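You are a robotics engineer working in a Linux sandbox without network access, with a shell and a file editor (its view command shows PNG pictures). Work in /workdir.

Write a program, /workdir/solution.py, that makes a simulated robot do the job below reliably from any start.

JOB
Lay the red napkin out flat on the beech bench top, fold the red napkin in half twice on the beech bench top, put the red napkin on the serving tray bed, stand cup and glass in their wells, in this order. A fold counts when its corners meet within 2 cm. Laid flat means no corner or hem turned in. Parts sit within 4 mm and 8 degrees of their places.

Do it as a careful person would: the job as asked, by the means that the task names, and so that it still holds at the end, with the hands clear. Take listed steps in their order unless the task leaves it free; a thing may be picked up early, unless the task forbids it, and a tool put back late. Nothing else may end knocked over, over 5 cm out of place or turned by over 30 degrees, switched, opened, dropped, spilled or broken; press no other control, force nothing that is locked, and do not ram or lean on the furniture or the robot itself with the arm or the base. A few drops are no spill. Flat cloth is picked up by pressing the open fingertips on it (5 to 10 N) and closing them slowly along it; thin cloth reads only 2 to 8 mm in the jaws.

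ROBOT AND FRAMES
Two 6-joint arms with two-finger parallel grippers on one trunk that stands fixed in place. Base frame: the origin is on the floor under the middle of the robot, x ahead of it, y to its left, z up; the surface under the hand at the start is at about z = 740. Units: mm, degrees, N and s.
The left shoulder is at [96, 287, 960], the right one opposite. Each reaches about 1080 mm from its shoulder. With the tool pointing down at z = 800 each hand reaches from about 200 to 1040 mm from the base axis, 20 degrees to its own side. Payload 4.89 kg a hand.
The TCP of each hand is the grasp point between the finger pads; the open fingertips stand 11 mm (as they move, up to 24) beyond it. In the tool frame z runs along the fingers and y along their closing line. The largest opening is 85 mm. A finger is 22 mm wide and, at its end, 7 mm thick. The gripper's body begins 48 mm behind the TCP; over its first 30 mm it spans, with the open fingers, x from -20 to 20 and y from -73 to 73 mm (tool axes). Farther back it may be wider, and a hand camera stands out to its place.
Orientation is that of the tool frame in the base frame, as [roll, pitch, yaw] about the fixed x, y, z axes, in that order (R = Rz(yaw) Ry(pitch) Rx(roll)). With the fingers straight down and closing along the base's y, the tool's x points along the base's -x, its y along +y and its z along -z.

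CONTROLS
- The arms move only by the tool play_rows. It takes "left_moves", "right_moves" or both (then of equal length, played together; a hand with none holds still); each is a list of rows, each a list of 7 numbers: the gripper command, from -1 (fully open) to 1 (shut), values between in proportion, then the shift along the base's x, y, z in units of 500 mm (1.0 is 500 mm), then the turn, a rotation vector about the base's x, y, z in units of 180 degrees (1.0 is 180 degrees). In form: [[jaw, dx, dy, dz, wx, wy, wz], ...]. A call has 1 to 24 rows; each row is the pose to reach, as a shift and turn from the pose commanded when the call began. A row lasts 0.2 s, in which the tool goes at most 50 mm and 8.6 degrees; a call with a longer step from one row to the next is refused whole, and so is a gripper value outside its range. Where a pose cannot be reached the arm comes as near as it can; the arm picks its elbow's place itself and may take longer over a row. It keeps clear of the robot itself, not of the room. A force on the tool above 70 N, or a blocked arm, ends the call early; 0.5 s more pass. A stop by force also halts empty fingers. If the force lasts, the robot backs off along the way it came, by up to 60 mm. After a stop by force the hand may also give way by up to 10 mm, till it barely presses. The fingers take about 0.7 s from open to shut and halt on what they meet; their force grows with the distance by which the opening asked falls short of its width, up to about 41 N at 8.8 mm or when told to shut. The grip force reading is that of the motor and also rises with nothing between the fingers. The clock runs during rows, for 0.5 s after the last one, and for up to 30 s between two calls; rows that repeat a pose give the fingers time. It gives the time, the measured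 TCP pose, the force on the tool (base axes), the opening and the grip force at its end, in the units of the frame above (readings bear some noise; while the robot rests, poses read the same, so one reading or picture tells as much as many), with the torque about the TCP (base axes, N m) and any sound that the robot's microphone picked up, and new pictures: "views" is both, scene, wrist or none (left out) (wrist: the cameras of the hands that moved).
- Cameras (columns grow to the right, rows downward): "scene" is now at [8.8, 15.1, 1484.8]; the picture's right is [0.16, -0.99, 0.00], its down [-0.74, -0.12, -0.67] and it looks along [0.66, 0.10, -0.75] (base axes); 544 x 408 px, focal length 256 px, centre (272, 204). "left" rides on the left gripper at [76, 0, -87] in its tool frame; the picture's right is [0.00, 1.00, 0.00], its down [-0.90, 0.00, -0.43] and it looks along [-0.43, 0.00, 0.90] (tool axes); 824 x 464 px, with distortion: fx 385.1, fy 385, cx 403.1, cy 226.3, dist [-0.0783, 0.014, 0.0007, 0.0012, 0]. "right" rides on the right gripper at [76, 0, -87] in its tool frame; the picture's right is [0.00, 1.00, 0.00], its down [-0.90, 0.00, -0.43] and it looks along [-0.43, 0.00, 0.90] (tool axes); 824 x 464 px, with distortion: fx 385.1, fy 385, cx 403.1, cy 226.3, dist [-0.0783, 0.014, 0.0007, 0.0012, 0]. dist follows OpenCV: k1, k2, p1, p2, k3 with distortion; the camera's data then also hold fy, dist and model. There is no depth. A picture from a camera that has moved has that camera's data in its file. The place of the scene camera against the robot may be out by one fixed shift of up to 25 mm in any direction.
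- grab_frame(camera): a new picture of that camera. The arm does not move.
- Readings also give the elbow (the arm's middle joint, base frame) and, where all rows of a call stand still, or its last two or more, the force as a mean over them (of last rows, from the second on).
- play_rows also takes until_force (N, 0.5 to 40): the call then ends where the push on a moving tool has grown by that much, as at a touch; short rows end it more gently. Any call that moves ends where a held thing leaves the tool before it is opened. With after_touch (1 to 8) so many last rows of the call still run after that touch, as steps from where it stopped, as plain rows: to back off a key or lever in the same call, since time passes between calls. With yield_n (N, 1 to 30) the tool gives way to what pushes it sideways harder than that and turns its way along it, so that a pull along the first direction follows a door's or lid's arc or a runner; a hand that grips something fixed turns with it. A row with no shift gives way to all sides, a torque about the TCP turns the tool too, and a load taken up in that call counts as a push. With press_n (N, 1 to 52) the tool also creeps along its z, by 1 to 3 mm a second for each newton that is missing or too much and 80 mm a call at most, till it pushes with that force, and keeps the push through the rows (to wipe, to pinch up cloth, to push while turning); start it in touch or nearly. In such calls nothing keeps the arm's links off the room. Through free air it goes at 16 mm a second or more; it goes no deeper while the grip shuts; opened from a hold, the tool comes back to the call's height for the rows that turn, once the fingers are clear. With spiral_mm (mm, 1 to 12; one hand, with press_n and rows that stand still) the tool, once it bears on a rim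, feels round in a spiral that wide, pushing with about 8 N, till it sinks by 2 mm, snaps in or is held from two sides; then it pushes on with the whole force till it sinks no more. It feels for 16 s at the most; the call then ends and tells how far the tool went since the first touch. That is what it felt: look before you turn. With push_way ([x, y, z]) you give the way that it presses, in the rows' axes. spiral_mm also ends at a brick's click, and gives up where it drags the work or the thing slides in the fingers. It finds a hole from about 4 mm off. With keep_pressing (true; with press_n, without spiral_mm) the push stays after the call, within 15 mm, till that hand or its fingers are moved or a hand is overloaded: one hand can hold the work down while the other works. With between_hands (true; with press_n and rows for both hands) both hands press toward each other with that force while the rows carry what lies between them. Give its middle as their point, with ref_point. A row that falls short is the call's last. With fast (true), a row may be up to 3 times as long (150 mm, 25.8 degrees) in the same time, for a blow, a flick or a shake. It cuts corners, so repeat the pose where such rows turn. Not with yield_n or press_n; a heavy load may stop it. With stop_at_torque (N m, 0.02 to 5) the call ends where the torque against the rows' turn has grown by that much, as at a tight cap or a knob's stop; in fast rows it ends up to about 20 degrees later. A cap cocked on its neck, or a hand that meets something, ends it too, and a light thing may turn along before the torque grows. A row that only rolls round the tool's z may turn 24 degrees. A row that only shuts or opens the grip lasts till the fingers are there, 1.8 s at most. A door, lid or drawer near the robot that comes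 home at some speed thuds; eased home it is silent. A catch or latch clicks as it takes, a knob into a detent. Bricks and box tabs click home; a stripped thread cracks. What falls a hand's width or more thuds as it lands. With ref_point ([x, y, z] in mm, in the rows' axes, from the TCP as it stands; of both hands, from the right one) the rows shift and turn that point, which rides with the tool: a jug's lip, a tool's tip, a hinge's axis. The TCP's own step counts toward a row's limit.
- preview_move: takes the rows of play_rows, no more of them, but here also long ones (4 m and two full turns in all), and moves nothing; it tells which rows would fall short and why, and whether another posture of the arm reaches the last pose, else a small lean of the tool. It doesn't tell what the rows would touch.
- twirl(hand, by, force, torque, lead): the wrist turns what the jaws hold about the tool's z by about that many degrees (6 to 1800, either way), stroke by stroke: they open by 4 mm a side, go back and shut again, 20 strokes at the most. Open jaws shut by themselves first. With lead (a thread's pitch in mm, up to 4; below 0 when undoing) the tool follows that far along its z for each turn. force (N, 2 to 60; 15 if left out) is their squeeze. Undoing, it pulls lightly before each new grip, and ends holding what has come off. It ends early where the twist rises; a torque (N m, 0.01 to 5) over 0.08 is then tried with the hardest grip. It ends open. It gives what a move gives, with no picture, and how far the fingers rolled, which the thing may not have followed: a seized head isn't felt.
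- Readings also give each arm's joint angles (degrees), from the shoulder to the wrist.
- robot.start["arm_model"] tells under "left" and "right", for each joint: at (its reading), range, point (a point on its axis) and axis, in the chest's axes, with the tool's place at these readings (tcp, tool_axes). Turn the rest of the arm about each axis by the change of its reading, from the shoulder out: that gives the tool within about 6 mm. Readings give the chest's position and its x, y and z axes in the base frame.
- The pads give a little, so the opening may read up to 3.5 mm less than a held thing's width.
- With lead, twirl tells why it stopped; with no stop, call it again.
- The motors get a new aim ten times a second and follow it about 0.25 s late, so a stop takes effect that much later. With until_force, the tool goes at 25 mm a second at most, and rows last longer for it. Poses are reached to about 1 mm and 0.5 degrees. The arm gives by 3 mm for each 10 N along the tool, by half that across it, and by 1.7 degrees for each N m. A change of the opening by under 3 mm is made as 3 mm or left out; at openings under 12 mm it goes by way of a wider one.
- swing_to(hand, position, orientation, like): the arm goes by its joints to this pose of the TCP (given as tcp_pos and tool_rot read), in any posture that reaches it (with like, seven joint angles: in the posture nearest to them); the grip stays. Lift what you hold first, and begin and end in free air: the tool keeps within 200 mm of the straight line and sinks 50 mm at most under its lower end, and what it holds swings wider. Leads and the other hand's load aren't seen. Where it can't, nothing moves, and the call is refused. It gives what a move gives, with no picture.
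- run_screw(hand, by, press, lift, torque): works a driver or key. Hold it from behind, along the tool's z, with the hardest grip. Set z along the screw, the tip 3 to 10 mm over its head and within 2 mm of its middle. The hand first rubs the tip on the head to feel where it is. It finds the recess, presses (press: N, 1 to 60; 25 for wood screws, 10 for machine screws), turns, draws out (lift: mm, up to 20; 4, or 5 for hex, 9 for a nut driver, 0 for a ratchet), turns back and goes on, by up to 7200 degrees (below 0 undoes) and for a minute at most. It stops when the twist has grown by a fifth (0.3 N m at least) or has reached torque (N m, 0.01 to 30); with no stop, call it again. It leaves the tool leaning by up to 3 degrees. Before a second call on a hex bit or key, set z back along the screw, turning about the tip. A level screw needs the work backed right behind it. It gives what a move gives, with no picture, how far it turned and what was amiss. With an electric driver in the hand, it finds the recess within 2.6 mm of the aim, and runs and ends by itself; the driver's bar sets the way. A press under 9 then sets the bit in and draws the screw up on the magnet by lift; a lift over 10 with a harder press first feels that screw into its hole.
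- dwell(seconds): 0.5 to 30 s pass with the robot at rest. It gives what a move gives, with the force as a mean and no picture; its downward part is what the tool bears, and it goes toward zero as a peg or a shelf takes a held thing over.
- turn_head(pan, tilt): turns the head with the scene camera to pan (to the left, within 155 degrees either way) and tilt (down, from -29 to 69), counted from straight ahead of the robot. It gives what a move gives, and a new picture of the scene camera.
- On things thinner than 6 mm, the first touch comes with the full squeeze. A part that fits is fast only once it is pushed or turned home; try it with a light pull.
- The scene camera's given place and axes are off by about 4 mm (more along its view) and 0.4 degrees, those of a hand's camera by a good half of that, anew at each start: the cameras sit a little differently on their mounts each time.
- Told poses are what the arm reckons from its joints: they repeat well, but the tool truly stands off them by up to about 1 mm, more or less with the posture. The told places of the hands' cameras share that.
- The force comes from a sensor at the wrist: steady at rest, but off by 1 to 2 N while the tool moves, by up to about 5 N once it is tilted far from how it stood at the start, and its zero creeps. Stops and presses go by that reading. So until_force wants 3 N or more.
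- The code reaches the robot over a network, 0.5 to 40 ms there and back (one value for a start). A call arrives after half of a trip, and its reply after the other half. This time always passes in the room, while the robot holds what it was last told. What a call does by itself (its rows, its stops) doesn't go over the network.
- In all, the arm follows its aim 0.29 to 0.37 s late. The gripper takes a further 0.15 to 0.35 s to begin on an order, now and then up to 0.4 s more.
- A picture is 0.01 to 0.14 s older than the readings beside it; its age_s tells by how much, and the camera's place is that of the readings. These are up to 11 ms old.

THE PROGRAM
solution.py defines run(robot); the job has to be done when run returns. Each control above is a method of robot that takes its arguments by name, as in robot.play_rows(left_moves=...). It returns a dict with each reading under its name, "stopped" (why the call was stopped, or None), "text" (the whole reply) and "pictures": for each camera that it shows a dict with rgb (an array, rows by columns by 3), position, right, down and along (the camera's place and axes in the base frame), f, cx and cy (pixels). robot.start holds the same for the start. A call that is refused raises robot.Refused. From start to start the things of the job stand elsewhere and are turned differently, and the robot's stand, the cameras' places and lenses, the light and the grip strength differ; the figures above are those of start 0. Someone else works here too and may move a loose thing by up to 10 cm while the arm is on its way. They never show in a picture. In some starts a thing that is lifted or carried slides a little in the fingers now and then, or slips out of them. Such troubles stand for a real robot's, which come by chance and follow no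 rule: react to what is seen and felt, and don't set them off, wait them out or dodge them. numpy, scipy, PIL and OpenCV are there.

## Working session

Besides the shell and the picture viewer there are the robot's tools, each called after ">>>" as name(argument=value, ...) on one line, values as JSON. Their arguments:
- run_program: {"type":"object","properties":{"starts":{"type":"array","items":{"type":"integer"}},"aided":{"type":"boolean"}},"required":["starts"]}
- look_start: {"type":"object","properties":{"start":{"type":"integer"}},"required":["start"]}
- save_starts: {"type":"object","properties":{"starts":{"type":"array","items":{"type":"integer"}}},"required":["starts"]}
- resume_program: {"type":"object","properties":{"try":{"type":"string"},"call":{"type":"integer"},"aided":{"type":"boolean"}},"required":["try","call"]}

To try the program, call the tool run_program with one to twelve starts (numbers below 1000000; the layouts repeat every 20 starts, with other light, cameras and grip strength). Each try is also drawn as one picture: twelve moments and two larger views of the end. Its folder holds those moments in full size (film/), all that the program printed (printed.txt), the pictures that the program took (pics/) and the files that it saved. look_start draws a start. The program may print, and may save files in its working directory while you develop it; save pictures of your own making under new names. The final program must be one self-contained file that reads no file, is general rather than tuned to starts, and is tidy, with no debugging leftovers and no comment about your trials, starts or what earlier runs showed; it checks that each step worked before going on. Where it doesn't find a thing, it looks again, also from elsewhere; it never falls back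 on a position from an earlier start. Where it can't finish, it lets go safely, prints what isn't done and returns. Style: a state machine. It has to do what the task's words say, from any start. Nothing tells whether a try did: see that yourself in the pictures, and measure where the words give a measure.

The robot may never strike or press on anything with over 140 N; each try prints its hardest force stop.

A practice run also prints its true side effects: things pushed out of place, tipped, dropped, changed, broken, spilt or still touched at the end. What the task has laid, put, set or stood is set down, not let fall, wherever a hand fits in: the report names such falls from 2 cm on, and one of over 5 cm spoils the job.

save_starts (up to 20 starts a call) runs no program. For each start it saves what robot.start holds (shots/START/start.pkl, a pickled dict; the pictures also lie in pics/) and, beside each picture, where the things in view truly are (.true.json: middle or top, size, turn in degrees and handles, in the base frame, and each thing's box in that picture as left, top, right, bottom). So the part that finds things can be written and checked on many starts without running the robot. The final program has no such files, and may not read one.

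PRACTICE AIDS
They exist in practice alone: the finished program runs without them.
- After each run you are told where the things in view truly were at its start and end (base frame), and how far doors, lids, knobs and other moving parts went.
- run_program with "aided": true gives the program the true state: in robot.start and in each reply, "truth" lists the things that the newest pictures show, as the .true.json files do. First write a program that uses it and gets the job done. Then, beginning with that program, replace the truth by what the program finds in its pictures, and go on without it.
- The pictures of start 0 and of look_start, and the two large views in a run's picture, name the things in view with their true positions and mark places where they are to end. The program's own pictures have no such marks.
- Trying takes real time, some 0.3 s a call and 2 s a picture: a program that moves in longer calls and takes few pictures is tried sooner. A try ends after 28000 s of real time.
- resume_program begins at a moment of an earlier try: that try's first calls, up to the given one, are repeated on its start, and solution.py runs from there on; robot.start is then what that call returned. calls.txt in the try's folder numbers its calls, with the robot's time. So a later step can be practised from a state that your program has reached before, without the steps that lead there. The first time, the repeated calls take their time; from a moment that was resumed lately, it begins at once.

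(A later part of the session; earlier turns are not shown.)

View /workdir/dev/m.png

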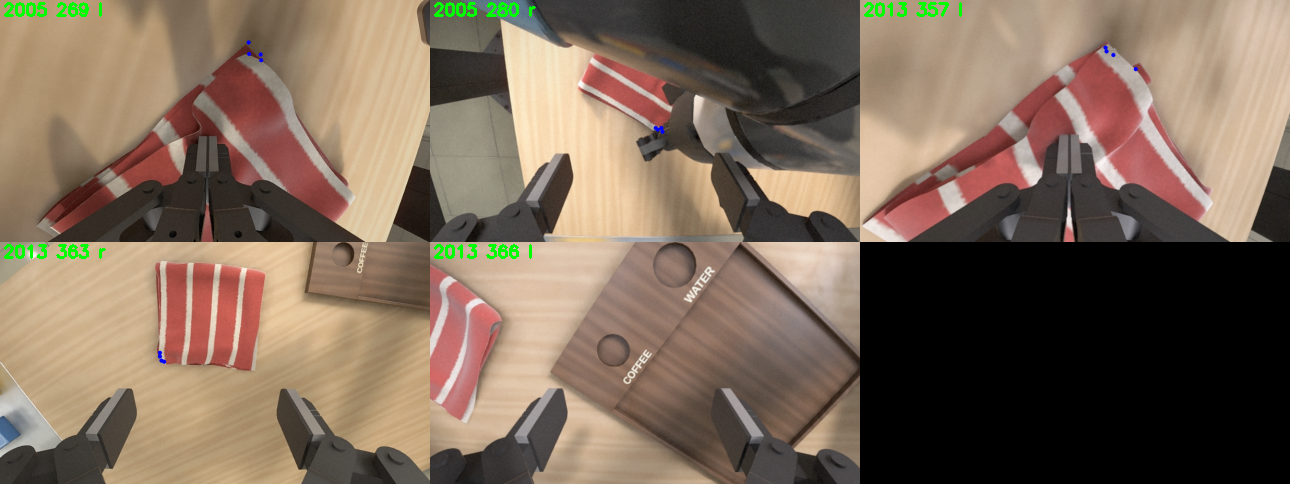

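```bash
cd /workdir; wc -l src/*.py; cat build.sh; cat src/a_motion.py
```

```text
   350 src/a_motion.py
   421 src/b_vision.py
   391 src/c_plan.py
   378 src/d_skills.py
    34 src/dev.py
   435 src/e_job.py
    52 src/x_base.py
    21 src/x_c1.py
    34 src/x_common.py
     5 src/x_e1.py
    27 src/x_e2.py
     6 src/x_e3.py
    13 src/x_e4.py
     8 src/x_e5.py
    12 src/x_e6.py
    17 src/x_f1.py
    11 src/x_f2.py
     8 src/x_f3.py
    19 src/x_f4.py
     4 src/x_f5.py
    18 src/x_f6.py
    17 src/x_g1.py
    16 src/x_g2.py
    15 src/x_g3.py
    10 src/x_go.py
    44 src/x_h.py
    17 src/x_i1.py
    42 src/x_k.py
     2 src/x_k1.py
     2 src/x_k2.py
    36 src/x_m1.py
    39 src/x_n.py
    36 src/x_o.py
    15 src/x_p1.py
    15 src/x_p2.py
    21 src/x_pv.py
    54 src/x_q.py
    58 src/x_r.py
    67 src/x_s.py
    21 src/x_s1.py
    46 src/x_t.py
    26 src/x_u.py
    35 src/x_v.py
    45 src/x_w.py
    20 src/x_y.py
    51 src/x_z.py
    21 src/x_z1.py
  3035 total
#!/bin/sh
cd /workdir/src
if [ "$1" = final ]; then cat head.py a_motion.py b_vision.py c_plan.py d_skills.py e_job.py | grep -v '#dev$' > ../solution.py
else cat a_motion.py dev.py b_vision.py c_plan.py d_skills.py e_job.py $1 > ../solution.py; fi
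python3 -m py_compile ../solution.py
import collections
import contextlib
import itertools

import cv2
import numpy as np
from scipy import ndimage, optimize
from scipy.spatial.distance import cdist
from scipy.spatial.transform import Rotation

HANDS = ("left", "right")
SIDE = {"left": 1, "right": -1}
BENCH_Z = 740.0
TIP = 24.0          # from the TCP to the ends of the shut fingers
OPEN = 85.0
NAPKIN = 350.0      # the length of its hems
HOVER = 60.0        # from where the fingers come down on cloth
UP = np.array([0.0, 0.0, 1.0])


class Setback(Exception):
    """A step did not work; the state machine looks again and decides anew."""


class Missed(Setback):
    """A pinch came up empty and has been opened again."""


# ------------------------------------------------------------------ geometry

def unit(v):
    v = np.asarray(v, float)
    return v / max(np.linalg.norm(v), 1e-9)


def norm(v):
    return float(np.linalg.norm(v))


def bearing(v):
    return float(np.degrees(np.arctan2(v[1], v[0])))


def heading(degrees):
    return np.array([np.cos(np.radians(degrees)), np.sin(np.radians(degrees))])


def left_of(v):
    return np.array([-v[1], v[0]])


def wrap(degrees, period=360.0):
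    return (degrees + period / 2) % period - period / 2


def other(hand):
    return HANDS[hand == "left"]


def pose(xy, height, yaw, lean=(0.0, 0.0)):
    """A hand's pose: where the shut fingertips are (height over the bench), the way its
    camera faces (the jaws close across it), and the degrees the fingertips swing along x and y."""
    return np.array([xy[0], xy[1], BENCH_Z + height, yaw, lean[0], lean[1]], float)


def shifted(p, xy=(0.0, 0.0), up=0.0):
    return p + [xy[0], xy[1], up, 0, 0, 0]


def at_height(p, height):
    return shifted(p, up=BENCH_Z + height - p[2])


def height_of(p):
    return p[2] - BENCH_Z


def middle_of(poses):
    return np.mean([p[:2] for p in poses.values()], axis=0)


def ways_through(stances):
    """For each hand its poses, from a list of both hands' poses."""
    return {h: [stance[h] for stance in stances] for h in stances[0]}


def turned(v, degrees):
    c, s = heading(degrees)
    return c * v + s * left_of(v)


def tool_axes(p):
    c, s = heading(p[3])
    upright = np.array([[-c, -s, 0.0], [-s, c, 0.0], [0.0, 0.0, -1.0]])
    return cv2.Rodrigues(np.radians([p[5], -p[4], 0.0]))[0] @ upright


# ------------------------------------------------------------------ the arms' shape

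class Arm:
    """Where the links of one arm stand for a pose of its hand."""
    UPPER, FORE, OFFSET, WRIST, TOOL = 425.0, 392.0, 134.0, 100.0, 242.0
    SILL_Z, SILL_DEPTH = 960.0, 65.0
    walls = np.array([np.inf, np.inf])      # behind the bench and to its left, once it has been seen

    def __init__(self, hand, p):
        self.side, self.p, self.axes = SIDE[hand], p, tool_axes(p)
        self.base = self.base_of(hand)
        z = self.axes[:, 2]
        self.wrist = p[:3] - (TIP + self.TOOL) * z
        out = (self.wrist - self.base)[:2]
        self.azimuth = bearing(out) + self.side * np.degrees(
            np.arcsin(min(1.0, self.OFFSET / norm(out))))
        c, s = heading(self.azimuth)
        self.ahead, self.across = np.array([c, s, 0.0]), np.array([-s, c, 0.0])
        self.knuckle = unit([-z[2] * c, -z[2] * s, z[0] * c + z[1] * s])
        end = self.wrist - self.WRIST * self.knuckle - self.base
        self.span = np.array([end @ self.ahead, end[2]])
        roll = bearing([-self.axes[:, 0] @ self.knuckle, self.axes[:, 1] @ -self.knuckle])
        self.roll = p[3] - self.azimuth + wrap(roll - p[3] + self.azimuth)

    @staticmethod
    def base_of(hand):
        return np.array([60.0, 420.0 * SIDE[hand], 960.0])

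    def spare_reach(self):
        return min(self.UPPER + self.FORE - 8 - norm(self.span), self.span[0] - 170)

    def is_reachable(self):
        return self.spare_reach() >= 0 and abs(self.roll) <= 171 and self.clears_walls()

    def is_possible(self):
        """Whether the pose is reachable with the gripper's body and camera well above the bench."""
        x, y, z = self.axes[2]
        lowest = min(80 * x - 125 * z - 20 * abs(y) - 32, -80 * z - 52 * abs(y) - 20)
        return height_of(self.p) + lowest > 16 and self.is_reachable()

    def clears_walls(self):
        if np.all(self.wrist[:2] < self.walls - 330):
            return True
        centres, radii = self.spheres()
        room = self.walls - centres[:, :2] - radii[:, None]
        room[np.abs(centres[:, 2] - self.SILL_Z) < radii + 45, 1] -= self.SILL_DEPTH
        return room.min() > 15

    def spheres(self):
        """Centres and radii of balls that together cover the forearm, wrist, gripper and camera."""
        x, y, z = self.axes.T
        d = min(norm(self.span), self.UPPER + self.FORE)
        rise = bearing(self.span) + np.degrees(np.arccos(np.clip(
            (d * d + self.UPPER ** 2 - self.FORE ** 2) / (2 * d * self.UPPER), -1, 1)))
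        c, s = heading(rise)
        elbow = self.base + self.UPPER * (c * self.ahead + s * UP)
        inward = -self.side * self.across
        end = self.base + self.span[0] * self.ahead + self.span[1] * UP
        joint, tip = end + self.OFFSET * inward, self.p[:3]
        rods = [(elbow, elbow + 150 * inward, 60, 4), (elbow, end, 46, 10),
                (end - 25 * inward, joint, 44, 5), (joint - 25 * self.knuckle, self.wrist, 44, 4),
                (self.wrist - 25 * z, tip - 115 * z, 44, 6),
                (tip - 80 * z - 52 * y, tip - 80 * z + 52 * y, 24, 4),
                (tip - 40 * z - 35 * y, tip - 40 * z + 35 * y, 18, 3),
                (tip - 125 * z + 80 * x - 20 * y, tip - 125 * z + 80 * x + 20 * y, 32, 2)]
        centres = [a + (b - a) * np.linspace(0, 1, n)[:, None] for a, b, _, n in rods]
        return np.vstack(centres), np.concatenate([[r] * n for _, _, r, n in rods])


def clearance(left, right):
    (a, ra), (b, rb) = Arm("left", left).spheres(), Arm("right", right).spheres()
    return float((cdist(a, b) - ra[:, None] - rb).min())


def room_beside(hand, p, poses):
    """The clearance between the arms with this hand at p and the other one where poses has it."""
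    return clearance(**{**poses, hand: p})


def within_reach(hand, p, most=40.0):
    """The pose itself, or with the fingers swung as far as the arm needs to get there and keep off the wall."""
    swings = np.arange(0.0, most + 1, 4.0)[:, None]
    out = p[:2] - Arm.base_of(hand)[:2]
    reaching = p + swings * np.r_[0, 0, 0, 0, unit(out) * np.sign(norm(out) - 500)]
    p = next((q for q in reaching if Arm(hand, q).spare_reach() >= 6), p)
    return next((q for q in p + swings * [0, 0, 0, 0, 0, 1] if Arm(hand, q).clears_walls()), p)


def nearest_yaw(hand, p, period=360.0, prefer=None):
    """The same grip, turned by whole periods so that the wrist stays within its range."""
    middle = Arm(hand, p).azimuth
    yaws = [y for y in p[3] + period * np.arange(-8, 9) if abs(y - middle) <= 162]
    prefer = middle if prefer is None else prefer
    q = p.copy()
    q[3] = min(yaws, key=lambda y: abs(y - prefer)) if yaws else middle + wrap(p[3] - middle)
    return q


def looking_down(xy, height, yaw, back=12.0):
    """The pose that holds the hand's camera at this height over xy, with the fingers swung back out of its view."""
    p = pose(xy, height, yaw, -back * heading(yaw))
    p[:3] -= tool_axes(p) @ [76.0, 0.0, -87.0 - TIP]
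    return p


# ------------------------------------------------------------------ moving

class Hands:
    """Moves both hands along straight legs, after checking reach and the room between the arms."""
    ROOM, TRAVEL_HEIGHT = 15.0, 120.0
    REST = {h: pose((430, 480 * SIDE[h]), 320, 0) for h in HANDS}

    def __init__(self, robot):
        self.robot, self.reading = robot, dict(robot.start)
        self.jaw = {h: min(self.gap(h), OPEN) if self.gap(h) > 12 else 0.0 for h in HANDS}
        self.holding = {h: None for h in HANDS}
        self.mounting = {h: np.zeros(4) for h in HANDS}

    def call(self, control, **arguments):
        try:
            reply = getattr(self.robot, control)(**arguments)
        except self.robot.Refused as refusal:
            raise Setback(f"refused: {refusal}") from None
        self.reading.update(reply)
        return reply

    def gap(self, hand):
        return self.reading[hand + "_finger_gap"]

    def force(self, hand):
        return np.array(self.reading[hand + "_force"], float)

    def pose(self, hand):
        axes = Rotation.from_euler("xyz", self.reading[hand + "_tool_rot"], degrees=True).as_matrix()
        z = axes[:, 2]
        lean = unit(z[:2]) * np.degrees(np.arccos(np.clip(-z[2], -1, 1)))
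        upright = cv2.Rodrigues(np.radians([-lean[1], lean[0], 0.0]))[0] @ axes
        p = np.r_[self.reading[hand + "_tcp_pos"] + TIP * z, bearing(-upright[:, 0]), lean]
        arm = Arm(hand, p)
        p[3] += wrap(arm.roll) - arm.roll
        return p

    def poses(self):
        return {h: self.pose(h) for h in HANDS}

    def picture(self, hand):
        picture = Picture(self.call("grab_frame", camera=hand)["pictures"][hand], self.mounting[hand])
        picture.hide_fingers(self.gap(hand))
        picture.hide_arm(Arm(other(hand), self.pose(other(hand))))
        return picture

    @staticmethod
    def rows(start, ways, step):
        """For each hand the poses, row by row, that lead from start through its waypoints."""
        rows, last = {h: [] for h in ways}, dict(start)
        for goals in zip(*ways.values()):
            changes = {h: goal - last[h] for h, goal in zip(ways, goals)}
            count = int(np.ceil(max(max((norm(c[:3]) + 0.42 * norm(c[4:])) / step,
                                        (abs(c[3]) + norm(c[4:])) / 7.5, 1) for c in changes.values())))
            for h, change in changes.items():
                rows[h] += [last[h] + change * k / count for k in range(1, count + 1)]
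                last[h] = rows[h][-1]
        return rows

    @classmethod
    def is_free(cls, start, ways, step=45.0, test=Arm.is_possible):
        rows = cls.rows(start, ways, step)
        least = min(cls.ROOM, clearance(start["left"], start["right"]) - 1)
        for poses in zip(*rows.values()):
            now = {**start, **dict(zip(rows, poses))}
            if not all(norm(now[h] - start[h]) < 25 or test(Arm(h, now[h])) for h in rows):
                return False
            if clearance(now["left"], now["right"]) < least:
                return False
        return True

    def play(self, rows, gaps, **options):
        """Plays rows of poses and openings; tells whether a touch ended them."""
        total = len(next(iter(rows.values())))
        for first in range(0, total, 24):
            moves = {}
            for h in rows:
                now = self.pose(h)
                axes = tool_axes(now)
                moves[h + "_moves"] = []
                for p, gap in zip(rows[h][first:first + 24], gaps[h][first:first + 24]):
                    goal = tool_axes(p)
                    shift = (p[:3] - TIP * goal[:, 2]) - (now[:3] - TIP * axes[:, 2])
                    turn = Rotation.from_matrix(goal @ axes.T).as_rotvec()
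                    moves[h + "_moves"].append([1 - 2 * gap / OPEN, *shift / 500, *turn / np.pi])
                    self.jaw[h] = gap
            reply = self.call("play_rows", **moves, **options)
            if reply["stopped"] and "until_force" in options:
                return True
            if "left the tool" in str(reply["stopped"]) and not any(self.holding.values()):
                rest = first + np.argmin(sum(cdist([self.pose(h)], rows[h][first:first + 24]) for h in rows))
                return self.play(*[{h: part[h][rest:] for h in rows} for part in (rows, gaps)], **options)
            if reply["stopped"]:
                raise Setback(f"stopped: {reply['stopped']}")
            if any(norm(self.pose(h)[:2] - rows[h][:first + 24][-1][:2]) > 15 for h in rows):
                raise Setback("a hand fell short of its aim")
        return False

    def move(self, ways, step=42.0, gap=None, short=False, **options):
        """Takes each hand named in ways through its list of poses; a short move up or down is always made."""
        start = self.poses()
        if not short and not self.is_free(start, ways):
            log('NOT FREE', start, ways)  #dev
            raise Setback("the way is out of reach or too near the other arm")
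        rows = self.rows(start, ways, step)
        gaps = {h: [self.jaw[h] if gap is None else gap] * len(rows[h]) for h in rows}
        return self.play(rows, gaps, **options)

    def overhead(self, hand, first, last, bend):
        """Up, across and down; with a bend, the arm swings round at its first or its last reach."""
        ends = [at_height(p, max(height_of(p), self.TRAVEL_HEIGHT)) for p in (first, last)]
        if bend is not None:
            base, via = Arm.base_of(hand)[:2], np.mean(ends, axis=0)
            via[:2] = base + norm(ends[bend][:2] - base) * unit(ends[1 - bend][:2] - base)
            ends.insert(1, via)
        return [within_reach(hand, p) for p in ends] + [last]

    def route(self, goals, start=None):
        """The moves that take empty hands to their goals, high over the bench; None if there are none."""
        start = start or self.poses()
        idle = {h: self.REST[h] for h in HANDS if h not in goals and not self.holding[h]}
        rests = {h: self.REST[h] for h in goals}
        singly = [{h: goal} for h, goal in goals.items()]
        orders = [[goals], [{**goals, **idle}], [idle, goals], singly, singly[::-1],
                  [{**rests, **idle}, goals], [rests, *singly], [rests, *singly[::-1]]]
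        for bend, order in itertools.product((None, 0, 1), orders):
            now, moves = dict(start), []
            for stage in filter(None, order):
                moves.append({h: self.overhead(h, now[h], goal, bend) for h, goal in stage.items()})
                if not self.is_free(now, moves[-1]):
                    break
                now.update(stage)
            else:
                return moves
        return None

    def travel(self, goals, gap=OPEN):
        moves = self.route(goals)
        if moves is None:
            log('NO ROUTE', self.poses(), goals)  #dev
            raise Setback("no free way for the hands")
        for ways in moves:
            self.move(ways, step=48.0, gap=gap)

    def grip(self, hands, openings, **options):
        """Runs the jaws through these openings where the hands stand."""
        return self.play({h: [self.pose(h)] * len(openings) for h in hands},
                         {h: list(openings) for h in hands}, **options)
```

```bash
cd /workdir; cat src/e_job.py
```

```text
# ------------------------------------------------------------------ the state machine

class Job(Worker):
    """Each state is a method that does one step and returns the next state."""
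    MOST_SETBACKS, MOST_STEPS, MOST_SECONDS = 14, 120, 2400

    def __init__(self, robot):
        super().__init__(robot)
        self.calibrated = set()
        self.surveys = self.picks = self.relays = self.mends = self.folds = self.nudges = 0
        self.swept = self.napkin_served = False
        self.cloth = self.quad = self.strip = self.strip_goal = None
        self.closed_corner = heading(0)

    def run(self, state):
        setbacks = 0
        for _ in range(self.MOST_STEPS):
            log('==', state.__name__, self.hands.reading['time_s'])  #dev
            if state.__name__ == V.get('stop') or self.hands.reading['time_s'] > V.get('limit', 2000) or setbacks > V.get('setbacks', 99): break  #dev
            try:
                state = state()
            except Setback as setback:
                print(f"{state.__name__}: {setback}")
                log('SETBACK', setback)  #dev
                setbacks += 1
                if isinstance(setback, Missed) and self.misses < 3:
                    state = state if any(self.hands.holding.values()) else self.look_at_napkin
                else:
                    state = self.recover
            if state is None or setbacks > self.MOST_SETBACKS or self.hands.reading["time_s"] > self.MOST_SECONDS:
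                break
        self.finish()

    def finish(self):
        try:
            self.let_go()
            self.hands.travel(Hands.REST)
        except Setback as setback:
            print(f"finish: {setback}")
        undone = [what for what, done in (
            ("fold the napkin twice", self.folds == 2), ("put the napkin on the tray", self.napkin_served),
            ("stand the cup in its well", self.cup.served), ("stand the glass in its well", self.glass.served))
            if not done]
        print("Not done: " + "; ".join(undone) if undone else "Done.")

    def recover(self):
        if "napkin" in self.hands.holding.values() and self.folds < 2:
            self.folds = 0
        self.misses = 0
        self.let_go()
        return self.survey

    def survey(self):
        """Looks over the whole bench with both hands, each time from other places, and finds everything on it."""
        hands, pictures = self.hands, []
        ahead, *sides = ((0, 450, -170), (30, 350, -230), (-20, 410, -100))[self.surveys % 3]
        self.surveys += 1
        for x, back in ((510 + ahead, 25), (630 + ahead, 0)):
            hands.travel({h: looking_down((x, y), 480, 0, back) for h, y in zip(HANDS, sides)})
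            pictures += [hands.picture(h) for h in HANDS]
        bench = self.layout.bench if self.layout else Bench(pictures)
        Arm.walls = bench.high
        self.layout = Layout(bench, Tray.find(pictures, bench), (self.cup, self.glass))
        self.cloth = Cloth(pictures, bench, bench.grid(3.0))
        self.napkin_xy = self.cloth.centre
        grid = bench.grid(1.5)
        points = grid.points()
        allowed = ((bench.depth(points) > 15) * (self.cloth.grid.sample(np.float32(self.cloth.mask), points) < 0.5)
                   * np.where(self.layout.tray.distance(points) < 0, 0.7, 1.0))
        for vessel in (self.cup, self.glass):
            if vessel.xy is None:
                vessel.xy = vessel.search(pictures, grid, allowed)
                if vessel.xy is None:
                    raise Setback(f"the {vessel.name} was not found")
                vessel.parked = False
                vessel.floor = 0.0 if self.layout.tray.distance(vessel.xy) > 0 else 10.0
            allowed *= np.linalg.norm(points - vessel.xy, axis=-1) > 45
        log('layout', bench.low, bench.high, self.layout.tray.centre, self.layout.tray.yaw, self.cup.xy, self.glass.xy, self.napkin_xy, self.layout.workplace())  #dev
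        return self.prepare

    def prepare(self):
        """Calibrates each hand's camera once, and then goes on with whatever is still to do."""
        glass = self.glass
        recall(self)  #dev
        if "left" not in self.calibrated:
            try:
                self.locate_tray()
            except Setback:
                self.layout.tray = Tray(self.layout.tray.centre, self.layout.tray.yaw + 180)
                self.locate_tray()
            self.calibrate("left", self.layout.tray.at(glass.well), Tray.HEIGHT, glass.trace_well)
            self.calibrated.add("left")
        if "right" not in self.calibrated:
            near, glass.xy = glass.xy, None
            glass.xy = self.calibrate("right", near, glass.height, glass.trace)
            self.calibrated.add("right")
            remember(self)  #dev
        if self.napkin_served:
            return self.serve_vessel
        return self.clear_workplace

    def clear_workplace(self):
        """Stands the cup and the glass aside, where the left hand can fetch them later."""
        layout = self.layout
        self.page = PageTurn(plan_folds(Layout(layout.bench, layout.tray, ()))[1], layout.bench.low[0])
        in_the_way = [v for v in layout.vessels if not v.parked and (
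            v.floor > 0 or norm(v.xy - layout.workplace()) < 480 or self.page.room(v.xy, v.height) < 55)]
        for vessel in sorted(in_the_way, key=lambda v: norm(v.xy - Arm.base_of("left")[:2])):
            self.locate(vessel)
            for hand in HANDS:
                way = self.parking_way(hand, vessel, self.cloth)
                if way is not None:
                    self.move_vessel(hand, vessel, way, 0.0)
                    vessel.parked = hand == "left"
                    return self.clear_workplace
        if in_the_way:
            raise Setback("no way to stand the cup and the glass aside")
        return self.look_at_napkin

    def look_at_napkin(self):
        if self.folds == 2 and self.layout.tray.distance(self.napkin_xy) < -40:
            return self.check_served
        return (self.inspect, self.check_first_fold, self.check_second_fold)[self.folds]

    # --- laying the napkin flat

    def inspect(self):
        """Decides from the napkin's outline whether it lies flat, and else how to get it so."""
        self.folds = 0
        self.cloth = self.see_napkin()
        quad = self.quad = Quad(self.cloth)
        share, shortest, bluntest = quad.area / NAPKIN ** 2, quad.sides.min(), quad.bluntness.max()
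        log('quad share', round(share, 3), 'sides', quad.sides, 'diag', quad.diagonals, 'blunt', quad.bluntness, 'dents', quad.dents, 'corners', quad.corners.round().tolist())  #dev
        truth(self.hands, 'inspected')  #dev
        swept, self.swept = self.swept, False
        if share > 0.95 and quad.dents.max() < 24 and self.layout.room(quad.corners).min() > 0:
            slack = min(self.mends, 4)
            if bluntest > 9.5 and not swept:
                return self.smooth_corners
            if share > 0.972 - 0.003 * slack and shortest > NAPKIN - 21 - 3 * slack and bluntest < 10.5 + slack:
                return self.first_fold
            self.mends += 1
        if share > 0.55 and self.relays < 6:
            return self.relay
        self.relays = 0
        return self.open_heap

    def open_heap(self):
        """Lifts the heap by the ends of one of its sides, first that with a loose flap, and lays it down."""
        cloth, tips = self.cloth, self.quad.tips
        flap = cloth.flap() if self.picks == 0 else None
        a, b = flap or max(zip(tips, np.roll(tips, -1, 0)), key=lambda ends: (
            min(norm(ends[0] - ends[1]), 330) - 100 * unit(np.mean(ends, axis=0) - cloth.centre) @ self.laid_toward))
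        if norm(b - a) < (175 if flap else 205):
            return self.draw_out
        along = unit(b - a)
        inward = left_of(along) * np.sign(left_of(along) @ (cloth.centre - a))
        points = [cloth.border(end + way * 24 * along, inward) + 13 * inward for end, way in ((a, 1), (b, -1))]
        if flap:
            points[0] = a - 18 * cloth.outward(a)
        upright = [grips for grips in pairs_of_grips(*points) if max(norm(p[4:]) for p in grips.values()) < 9]
        grips, plan = self.plan_pair(upright[:4], lambda grips: FROM_A_HEAP.plan(
            self.layout, grips, grips, [bearing(inward), bearing(-inward)], [0, 180]))
        if plan is None:
            shift, turn = self.layout.workplace() - cloth.centre, wrap(90 - bearing(along), 180)
            if norm(shift) < 40 and abs(turn) < 20:
                return self.draw_out
            self.slide(cloth.centre + 30 * unit(shift), shift, turn, self.layout.level(cloth.centre), cloth)
            return self.inspect
        log('heap ends', a, b, plan.centre, bearing(plan.forward), bearing(-inward))  #dev
        self.pinch(grips, 42, expected=cloth)
        self.picks += 1
        self.lay(plan, taut=NAPKIN - 15 if flap else None)
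        self.release(HANDS, 46)
        return self.inspect

    def draw_out(self):
        """Lifts a small heap with one hand, a folded one by its open corner, and lays it down at full length."""
        cloth = self.cloth
        tip = cloth.outline[np.argmin(cloth.outline @ self.closed_corner)]
        outward = cloth.outward(tip)
        self.picks += 1
        self.closed_corner = turned(self.closed_corner, 90)
        for h, grip in self.single_grips(tip - 30 * outward, left_of(outward)):
            start = {**Hands.REST, h: at_height(grip, HOVER)}
            plan = FROM_A_TIP.plan(self.layout, {h: grip}, start, None, [90, -90])
            if plan and self.hands.route(start) is not None:
                self.hands.travel(start)
                self.pinch({h: grip}, 40, expected=cloth)
                self.lay(plan)
                self.release([h], 46)
                self.laid_toward = np.zeros(2)
                return self.inspect
        raise Setback("no way to lift the napkin")

    def relay(self):
        """Takes the best hem, rather the one that trailed last, and lays the napkin down afresh, the same side up."""
        quad = self.quad
        flaws = quad.bluntness + np.roll(quad.bluntness, -1) + quad.dents / 2 + np.abs(quad.sides - NAPKIN) / 3
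        flaws -= [20 * left_of(quad.along(k)) @ self.laid_toward for k in range(4)]

        def near_hem_in_reach(centre, forward):
            inward = heading(wrap(bearing(forward), 90))
            options = pairs_of_grips(*[centre - 175 * inward + way * 135 * left_of(inward) for way in (1, -1)])
            return bool(options) and max(norm(p[4:]) for p in options[0].values()) < 9

        for k in np.argsort(flaws):
            options = hem_grips(quad, k, np.roll(np.maximum(quad.bluntness - 4, 0), -k))
            grips, plan = self.plan_pair(options, lambda grips: FROM_A_HEM.plan(
                self.layout, grips, grips, [bearing(quad.along(k)) - 90], [0, 180], near_hem_in_reach))
            if plan:
                log('relay side', k, flaws, plan.centre, bearing(plan.forward))  #dev
                self.pinch(grips, V.get('opr', 40), expected=self.cloth)
                self.relays += 1
                self.lay(plan, taut=norm(grips["left"][:2] - grips["right"][:2]) + NAPKIN + 2 - quad.sides[k])
                self.release(HANDS, 40)
                return self.inspect
        return self.open_heap

    def smooth_corners(self):
        self.swept = True
        for corner in self.quad.corners[self.quad.bluntness > 8.5]:
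            self.sweep(corner, unit(corner - self.quad.centre))
        return self.inspect

    # --- folding

    def first_fold(self):
        """Lifts the napkin by the middles of two sides and lays it down double."""
        hands = self.hands
        doubling, self.strip_goal = plan_folds(self.layout)
        grips, feasible = self.plan_pair(middle_grips(self.quad), doubling.is_feasible)
        if not feasible:
            return self.relay
        log('F1 plan', doubling.hem, self.strip_goal.hand, self.strip_goal.near_open, grips)  #dev
        truth(hands, 'flat')  #dev
        self.pinch(grips, V.get('op1', 30), expected=self.cloth)
        truth(hands, 'pinch1')  #dev
        hands.move(ways_through(doubling.lifting(grips)), step=35.0)
        self.check_cloth_held()
        self.stretch(NAPKIN + 2 - 2 * V.get('in1', 14))
        truth(hands, 'hang')  #dev
        self.napkin_xy, self.laid_toward = doubling.hem + (NAPKIN / 4, 0), heading(0)
        drawing = doubling.drawing(hands.poses())
        hands.move(ways_through(drawing[:1]), step=30.0)
        hands.move(ways_through(drawing[1:]), step=20.0)
        self.check_cloth_held()
        self.release(HANDS, 30)
        self.folds, self.nudges, self.strip = 1, 0, self.strip_goal
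        return self.check_first_fold

    def check_first_fold(self):
        """Layers that are out of line make the strip longer or wider. A good one goes to the bench's edge."""
        edge = self.layout.bench.low[0]
        self.cloth = self.see_napkin(height=380.0, cell=1.0)
        quad = Quad(self.cloth)
        strip = self.strip = Strip.seen(self.strip_goal.hand, quad, edge, self.strip)
        self.page = PageTurn(strip, edge)
        log('fold1 lengths', strip.lengths, 'widths', strip.widths, 'share', round(quad.area / NAPKIN ** 2, 3), 'blunt', quad.bluntness, 'dents', quad.dents, 'corners', strip.corners.round().tolist(), 'overhang', round(self.page.overhang), 'slant', round(bearing(strip.along)))  #dev
        truth(self.hands, 'FOLD1')  #dev
        if (np.abs(strip.lengths - NAPKIN - 4).max() > 22 or np.abs(strip.widths - NAPKIN / 2).max() > 15
                or self.nudges > 4):
            print("check_first_fold: the corners do not meet")
            return self.inspect
        if self.page.is_feasible():
            return self.take_corner
        self.nudges += 1
        self.push(strip.sliding(self.strip_goal)[0], 76.0, 14.0, expected=self.cloth)
        self.napkin_xy = self.strip_goal.centre
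        return self.check_first_fold

    def take_corner(self):
        """Slips one finger under the corner that hangs over the edge, and closes the other on it."""
        hands, page = self.hands, self.page
        hand, approach = page.hand, page.approach()
        hands.travel({hand: approach[0], page.helper: at_height(page.pinch, 100)}, gap=page.GAP)
        self.confirm(page.helper, self.cloth)
        self.nudges += 1
        hands.move({hand: approach[1:2]}, short=True)
        if hands.move({hand: approach[2:]}, step=6.0, short=True, until_force=8):
            self.layout.bench.low[0] -= 4
            hands.move({hand: [shifted(hands.pose(hand), (-6, 0)), page.jaws(55, -20), approach[0]]}, short=True)
            raise Missed("the fingers met the bench's edge")
        hands.picture(hand)  #dev
        hands.play({hand: [page.jaws(0, *step) for step in page.CLOSING]}, {hand: [step[1] for step in page.CLOSING]})
        show(hands, 'pinched')  #dev
        if hands.gap(hand) < 1.0:
            hands.move({hand: [page.jaws(0, 5)] * 2 + approach[1::-1]}, gap=page.GAP, short=True)
            raise Missed("the fingers closed on nothing")
        hands.holding[hand] = "napkin"
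        truth(hands, 'corner')  #dev
        hands.move({hand: [page.held()[hand]]}, short=True)
        return self.second_fold

    def second_fold(self):
        """Pinches the fold with the other hand and turns the near half over onto the far one."""
        hands, page = self.hands, self.page
        self.pinch({page.helper: page.pinch}, 44, force=6.0)
        truth(hands, 'both')  #dev
        stances = page.turning(hands.poses())
        hands.move(ways_through(stances[:-1]), step=25.0, short=True)
        truth(hands, 'near')  #dev
        hands.picture(page.hand)  #dev
        drift = self.drift_of(page.helper, page.strip.far_open, -page.strip.along, page.strip.across)
        last = {h: shifted(p, drift) for h, p in stances[-1].items()}
        hands.move(ways_through([last]), step=12.0, short=True)
        truth(hands, 'down')  #dev
        show(hands, 'landed')  #dev
        self.check_cloth_held()
        if V.get('pin', 38):
            pin = page.pin(last)
            self.slip_off({page.helper: last[page.helper]})
            hands.move({page.helper: [at_height(pin, 55)]}, gap=0.0, short=True)
            truth(hands, 'spine')  #dev
            hands.move({page.helper: [at_height(pin, 11)]}, step=15.0, short=True)
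            hands.grip([page.helper], [0.0] * 6, press_n=3, keep_pressing=True)
            truth(hands, 'pinned')  #dev
            show(hands, 'pinned')  #dev
            self.slip_off({page.hand: last[page.hand]})
            truth(hands, 'freed')  #dev
            hands.picture(page.helper)  #dev
            if V.get('tap'):
                inward = unit(page.strip.across - page.strip.along)
                tip = pose(page.strip.far_open + drift, 0, pin[3], pin[4:])
                hands.move({page.helper: [at_height(pin, 16), at_height(shifted(tip, 30 * inward), 15), at_height(shifted(tip, -10 * inward), 13), at_height(shifted(tip, -10 * inward), 30), at_height(shifted(tip, 14 * inward), 30), at_height(shifted(tip, 14 * inward), 11)]}, step=12.0, short=True)
                truth(hands, 'brushed')  #dev
                hands.grip([page.helper], [0.0] * 6, press_n=V['tap'])
                pin = shifted(tip, 14 * inward)
            hands.move({page.helper: [at_height(pin, HOVER)]}, short=True)
        else:
            self.slip_off(last)
        self.napkin_xy = page.strip.centre + NAPKIN / 4 * page.strip.along
        self.folds, self.nudges, self.closed_corner = 2, 0, unit(page.strip.across - page.strip.along)
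        return self.check_second_fold

    def slip_off(self, poses):
        self.hands.holding.update({h: None for h in poses})
        self.hands.play({h: PageTurn.leaving(p) for h, p in poses.items()},
                        {h: [row[0] for row in PageTurn.OPENING] for h in poses})

    def drift_of(self, hand, corner, first, second):
        """How far this corner has been dragged since the napkin was last seen whole; nothing if it is hidden."""
        try:
            drift = self.see_corner(hand, corner, first, second) - self.cloth.corner(corner, first, second)
            log('  far corner', corner, self.cloth.corner(corner, first, second))  #dev
        except Setback:
            return np.zeros(2)
        log('  drift', drift)  #dev
        return drift * (norm(drift) < 25)

    def see_square(self, level):
        """Looks at the folded napkin and tells whether it is a square no larger than its layers in line make it."""
        self.cloth = self.see_napkin(height=360.0, cell=1.0, level=level + 3)
        quad = self.quad = Quad(self.cloth)
        log('fold2 sides', quad.sides, 'share', round(quad.area / NAPKIN ** 2, 3), 'blunt', quad.bluntness, 'dents', quad.dents, 'corners', quad.corners.round().tolist())  #dev
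        truth(self.hands, 'SERVED' if level else 'FOLD2')  #dev
        return np.abs(quad.sides - NAPKIN / 2).max() < V.get('tol', 35)

    def check_second_fold(self):
        if self.see_square(0.0):
            return self.serve_napkin
        print("check_second_fold: the corners do not meet")
        return self.inspect

    # --- serving

    def serve_napkin(self):
        """Draws the folded napkin onto the tray's bed by its closed corner, once that points toward the tray."""
        hands, quad = self.hands, self.quad
        self.locate_tray()
        k = int(np.argmax(quad.corners @ self.closed_corner))
        facing = unit(quad.corner(k) - quad.centre)
        spot = quad.tips[k] - V.get('tin', 32) * facing
        grip, way = plan_tow(self.layout, spot, quad.centre, V.get('most_turn', 130))
        if grip is None:
            centre, direction = tow_start(self.layout, quad.centre, bearing(facing))
            turn = wrap(direction - bearing(facing))
            log('pre-turn', centre - quad.centre, turn)  #dev
            self.slide(quad.centre, centre - quad.centre, turn, 4.0, self.cloth)
            self.closed_corner = heading(direction)
            return self.check_second_fold
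        log('tow', len(way), 'turn', round(way[-1][3] - grip[3]))  #dev
        hands.travel({**Hands.REST, "left": at_height(grip, Hands.TRAVEL_HEIGHT)})
        self.pinch({"left": grip}, V.get("top", 76), expected=self.cloth)
        truth(hands, 'towgrip')  #dev
        hands.picture('left')  #dev
        try:
            hands.move({"left": way}, step=25.0)
        finally:
            self.closed_corner = turned(facing, hands.pose("left")[3] - grip[3])
        self.check_cloth_held()
        truth(hands, 'towed')  #dev
        self.release(["left"], V.get('rel', 56))
        self.napkin_xy = self.layout.tray.at(Tray.BED)
        return self.check_served

    def check_served(self):
        """The napkin has to lie, still folded, within the bed's rims."""
        if not self.see_square(Tray.FLOOR):
            print("check_served: the napkin has come undone")
            return self.inspect
        tray = self.layout.tray
        beyond = np.abs((self.cloth.outline - tray.at(Tray.BED)) @ tray.axes.T).max() - Tray.BED_HALF
        off = self.cloth.centre - tray.at(Tray.BED); log('served off', off, 'along/left', np.array([off @ self.closed_corner, off @ left_of(self.closed_corner)]), 'turn', round(wrap(cv2.minAreaRect(np.float32(self.cloth.outline))[2] - tray.yaw, 90), 1), 'beyond', round(beyond))  #dev
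        if beyond > 2 + 4 * self.nudges:
            self.nudges += 1
            return self.serve_napkin
        self.napkin_served = True
        return self.serve_vessel

    def serve_vessel(self):
        """Stands the cup, and then the glass, in its well."""
        vessel = next((v for v in (self.cup, self.glass) if not v.served), None)
        if vessel is None:
            return None
        if vessel.floor == 0:
            self.locate_tray()
        well = self.layout.tray.at(vessel.well)
        self.locate(vessel, ["left"])
        way = self.carry_way("left", vessel, well, self.cloth)
        if way is None:
            raise Setback(f"no way to carry the {vessel.name}")
        self.move_vessel("left", vessel, way, Tray.FLOOR)
        self.locate(vessel, ["left"])
        log('vessel off', vessel.xy - well)  #dev
        vessel.served = norm(vessel.xy - well) < 3
        return self.serve_vessel


def run(robot):
    V.update(variant())  #dev
    job = Job(robot)
    job.run(job.survey)
```

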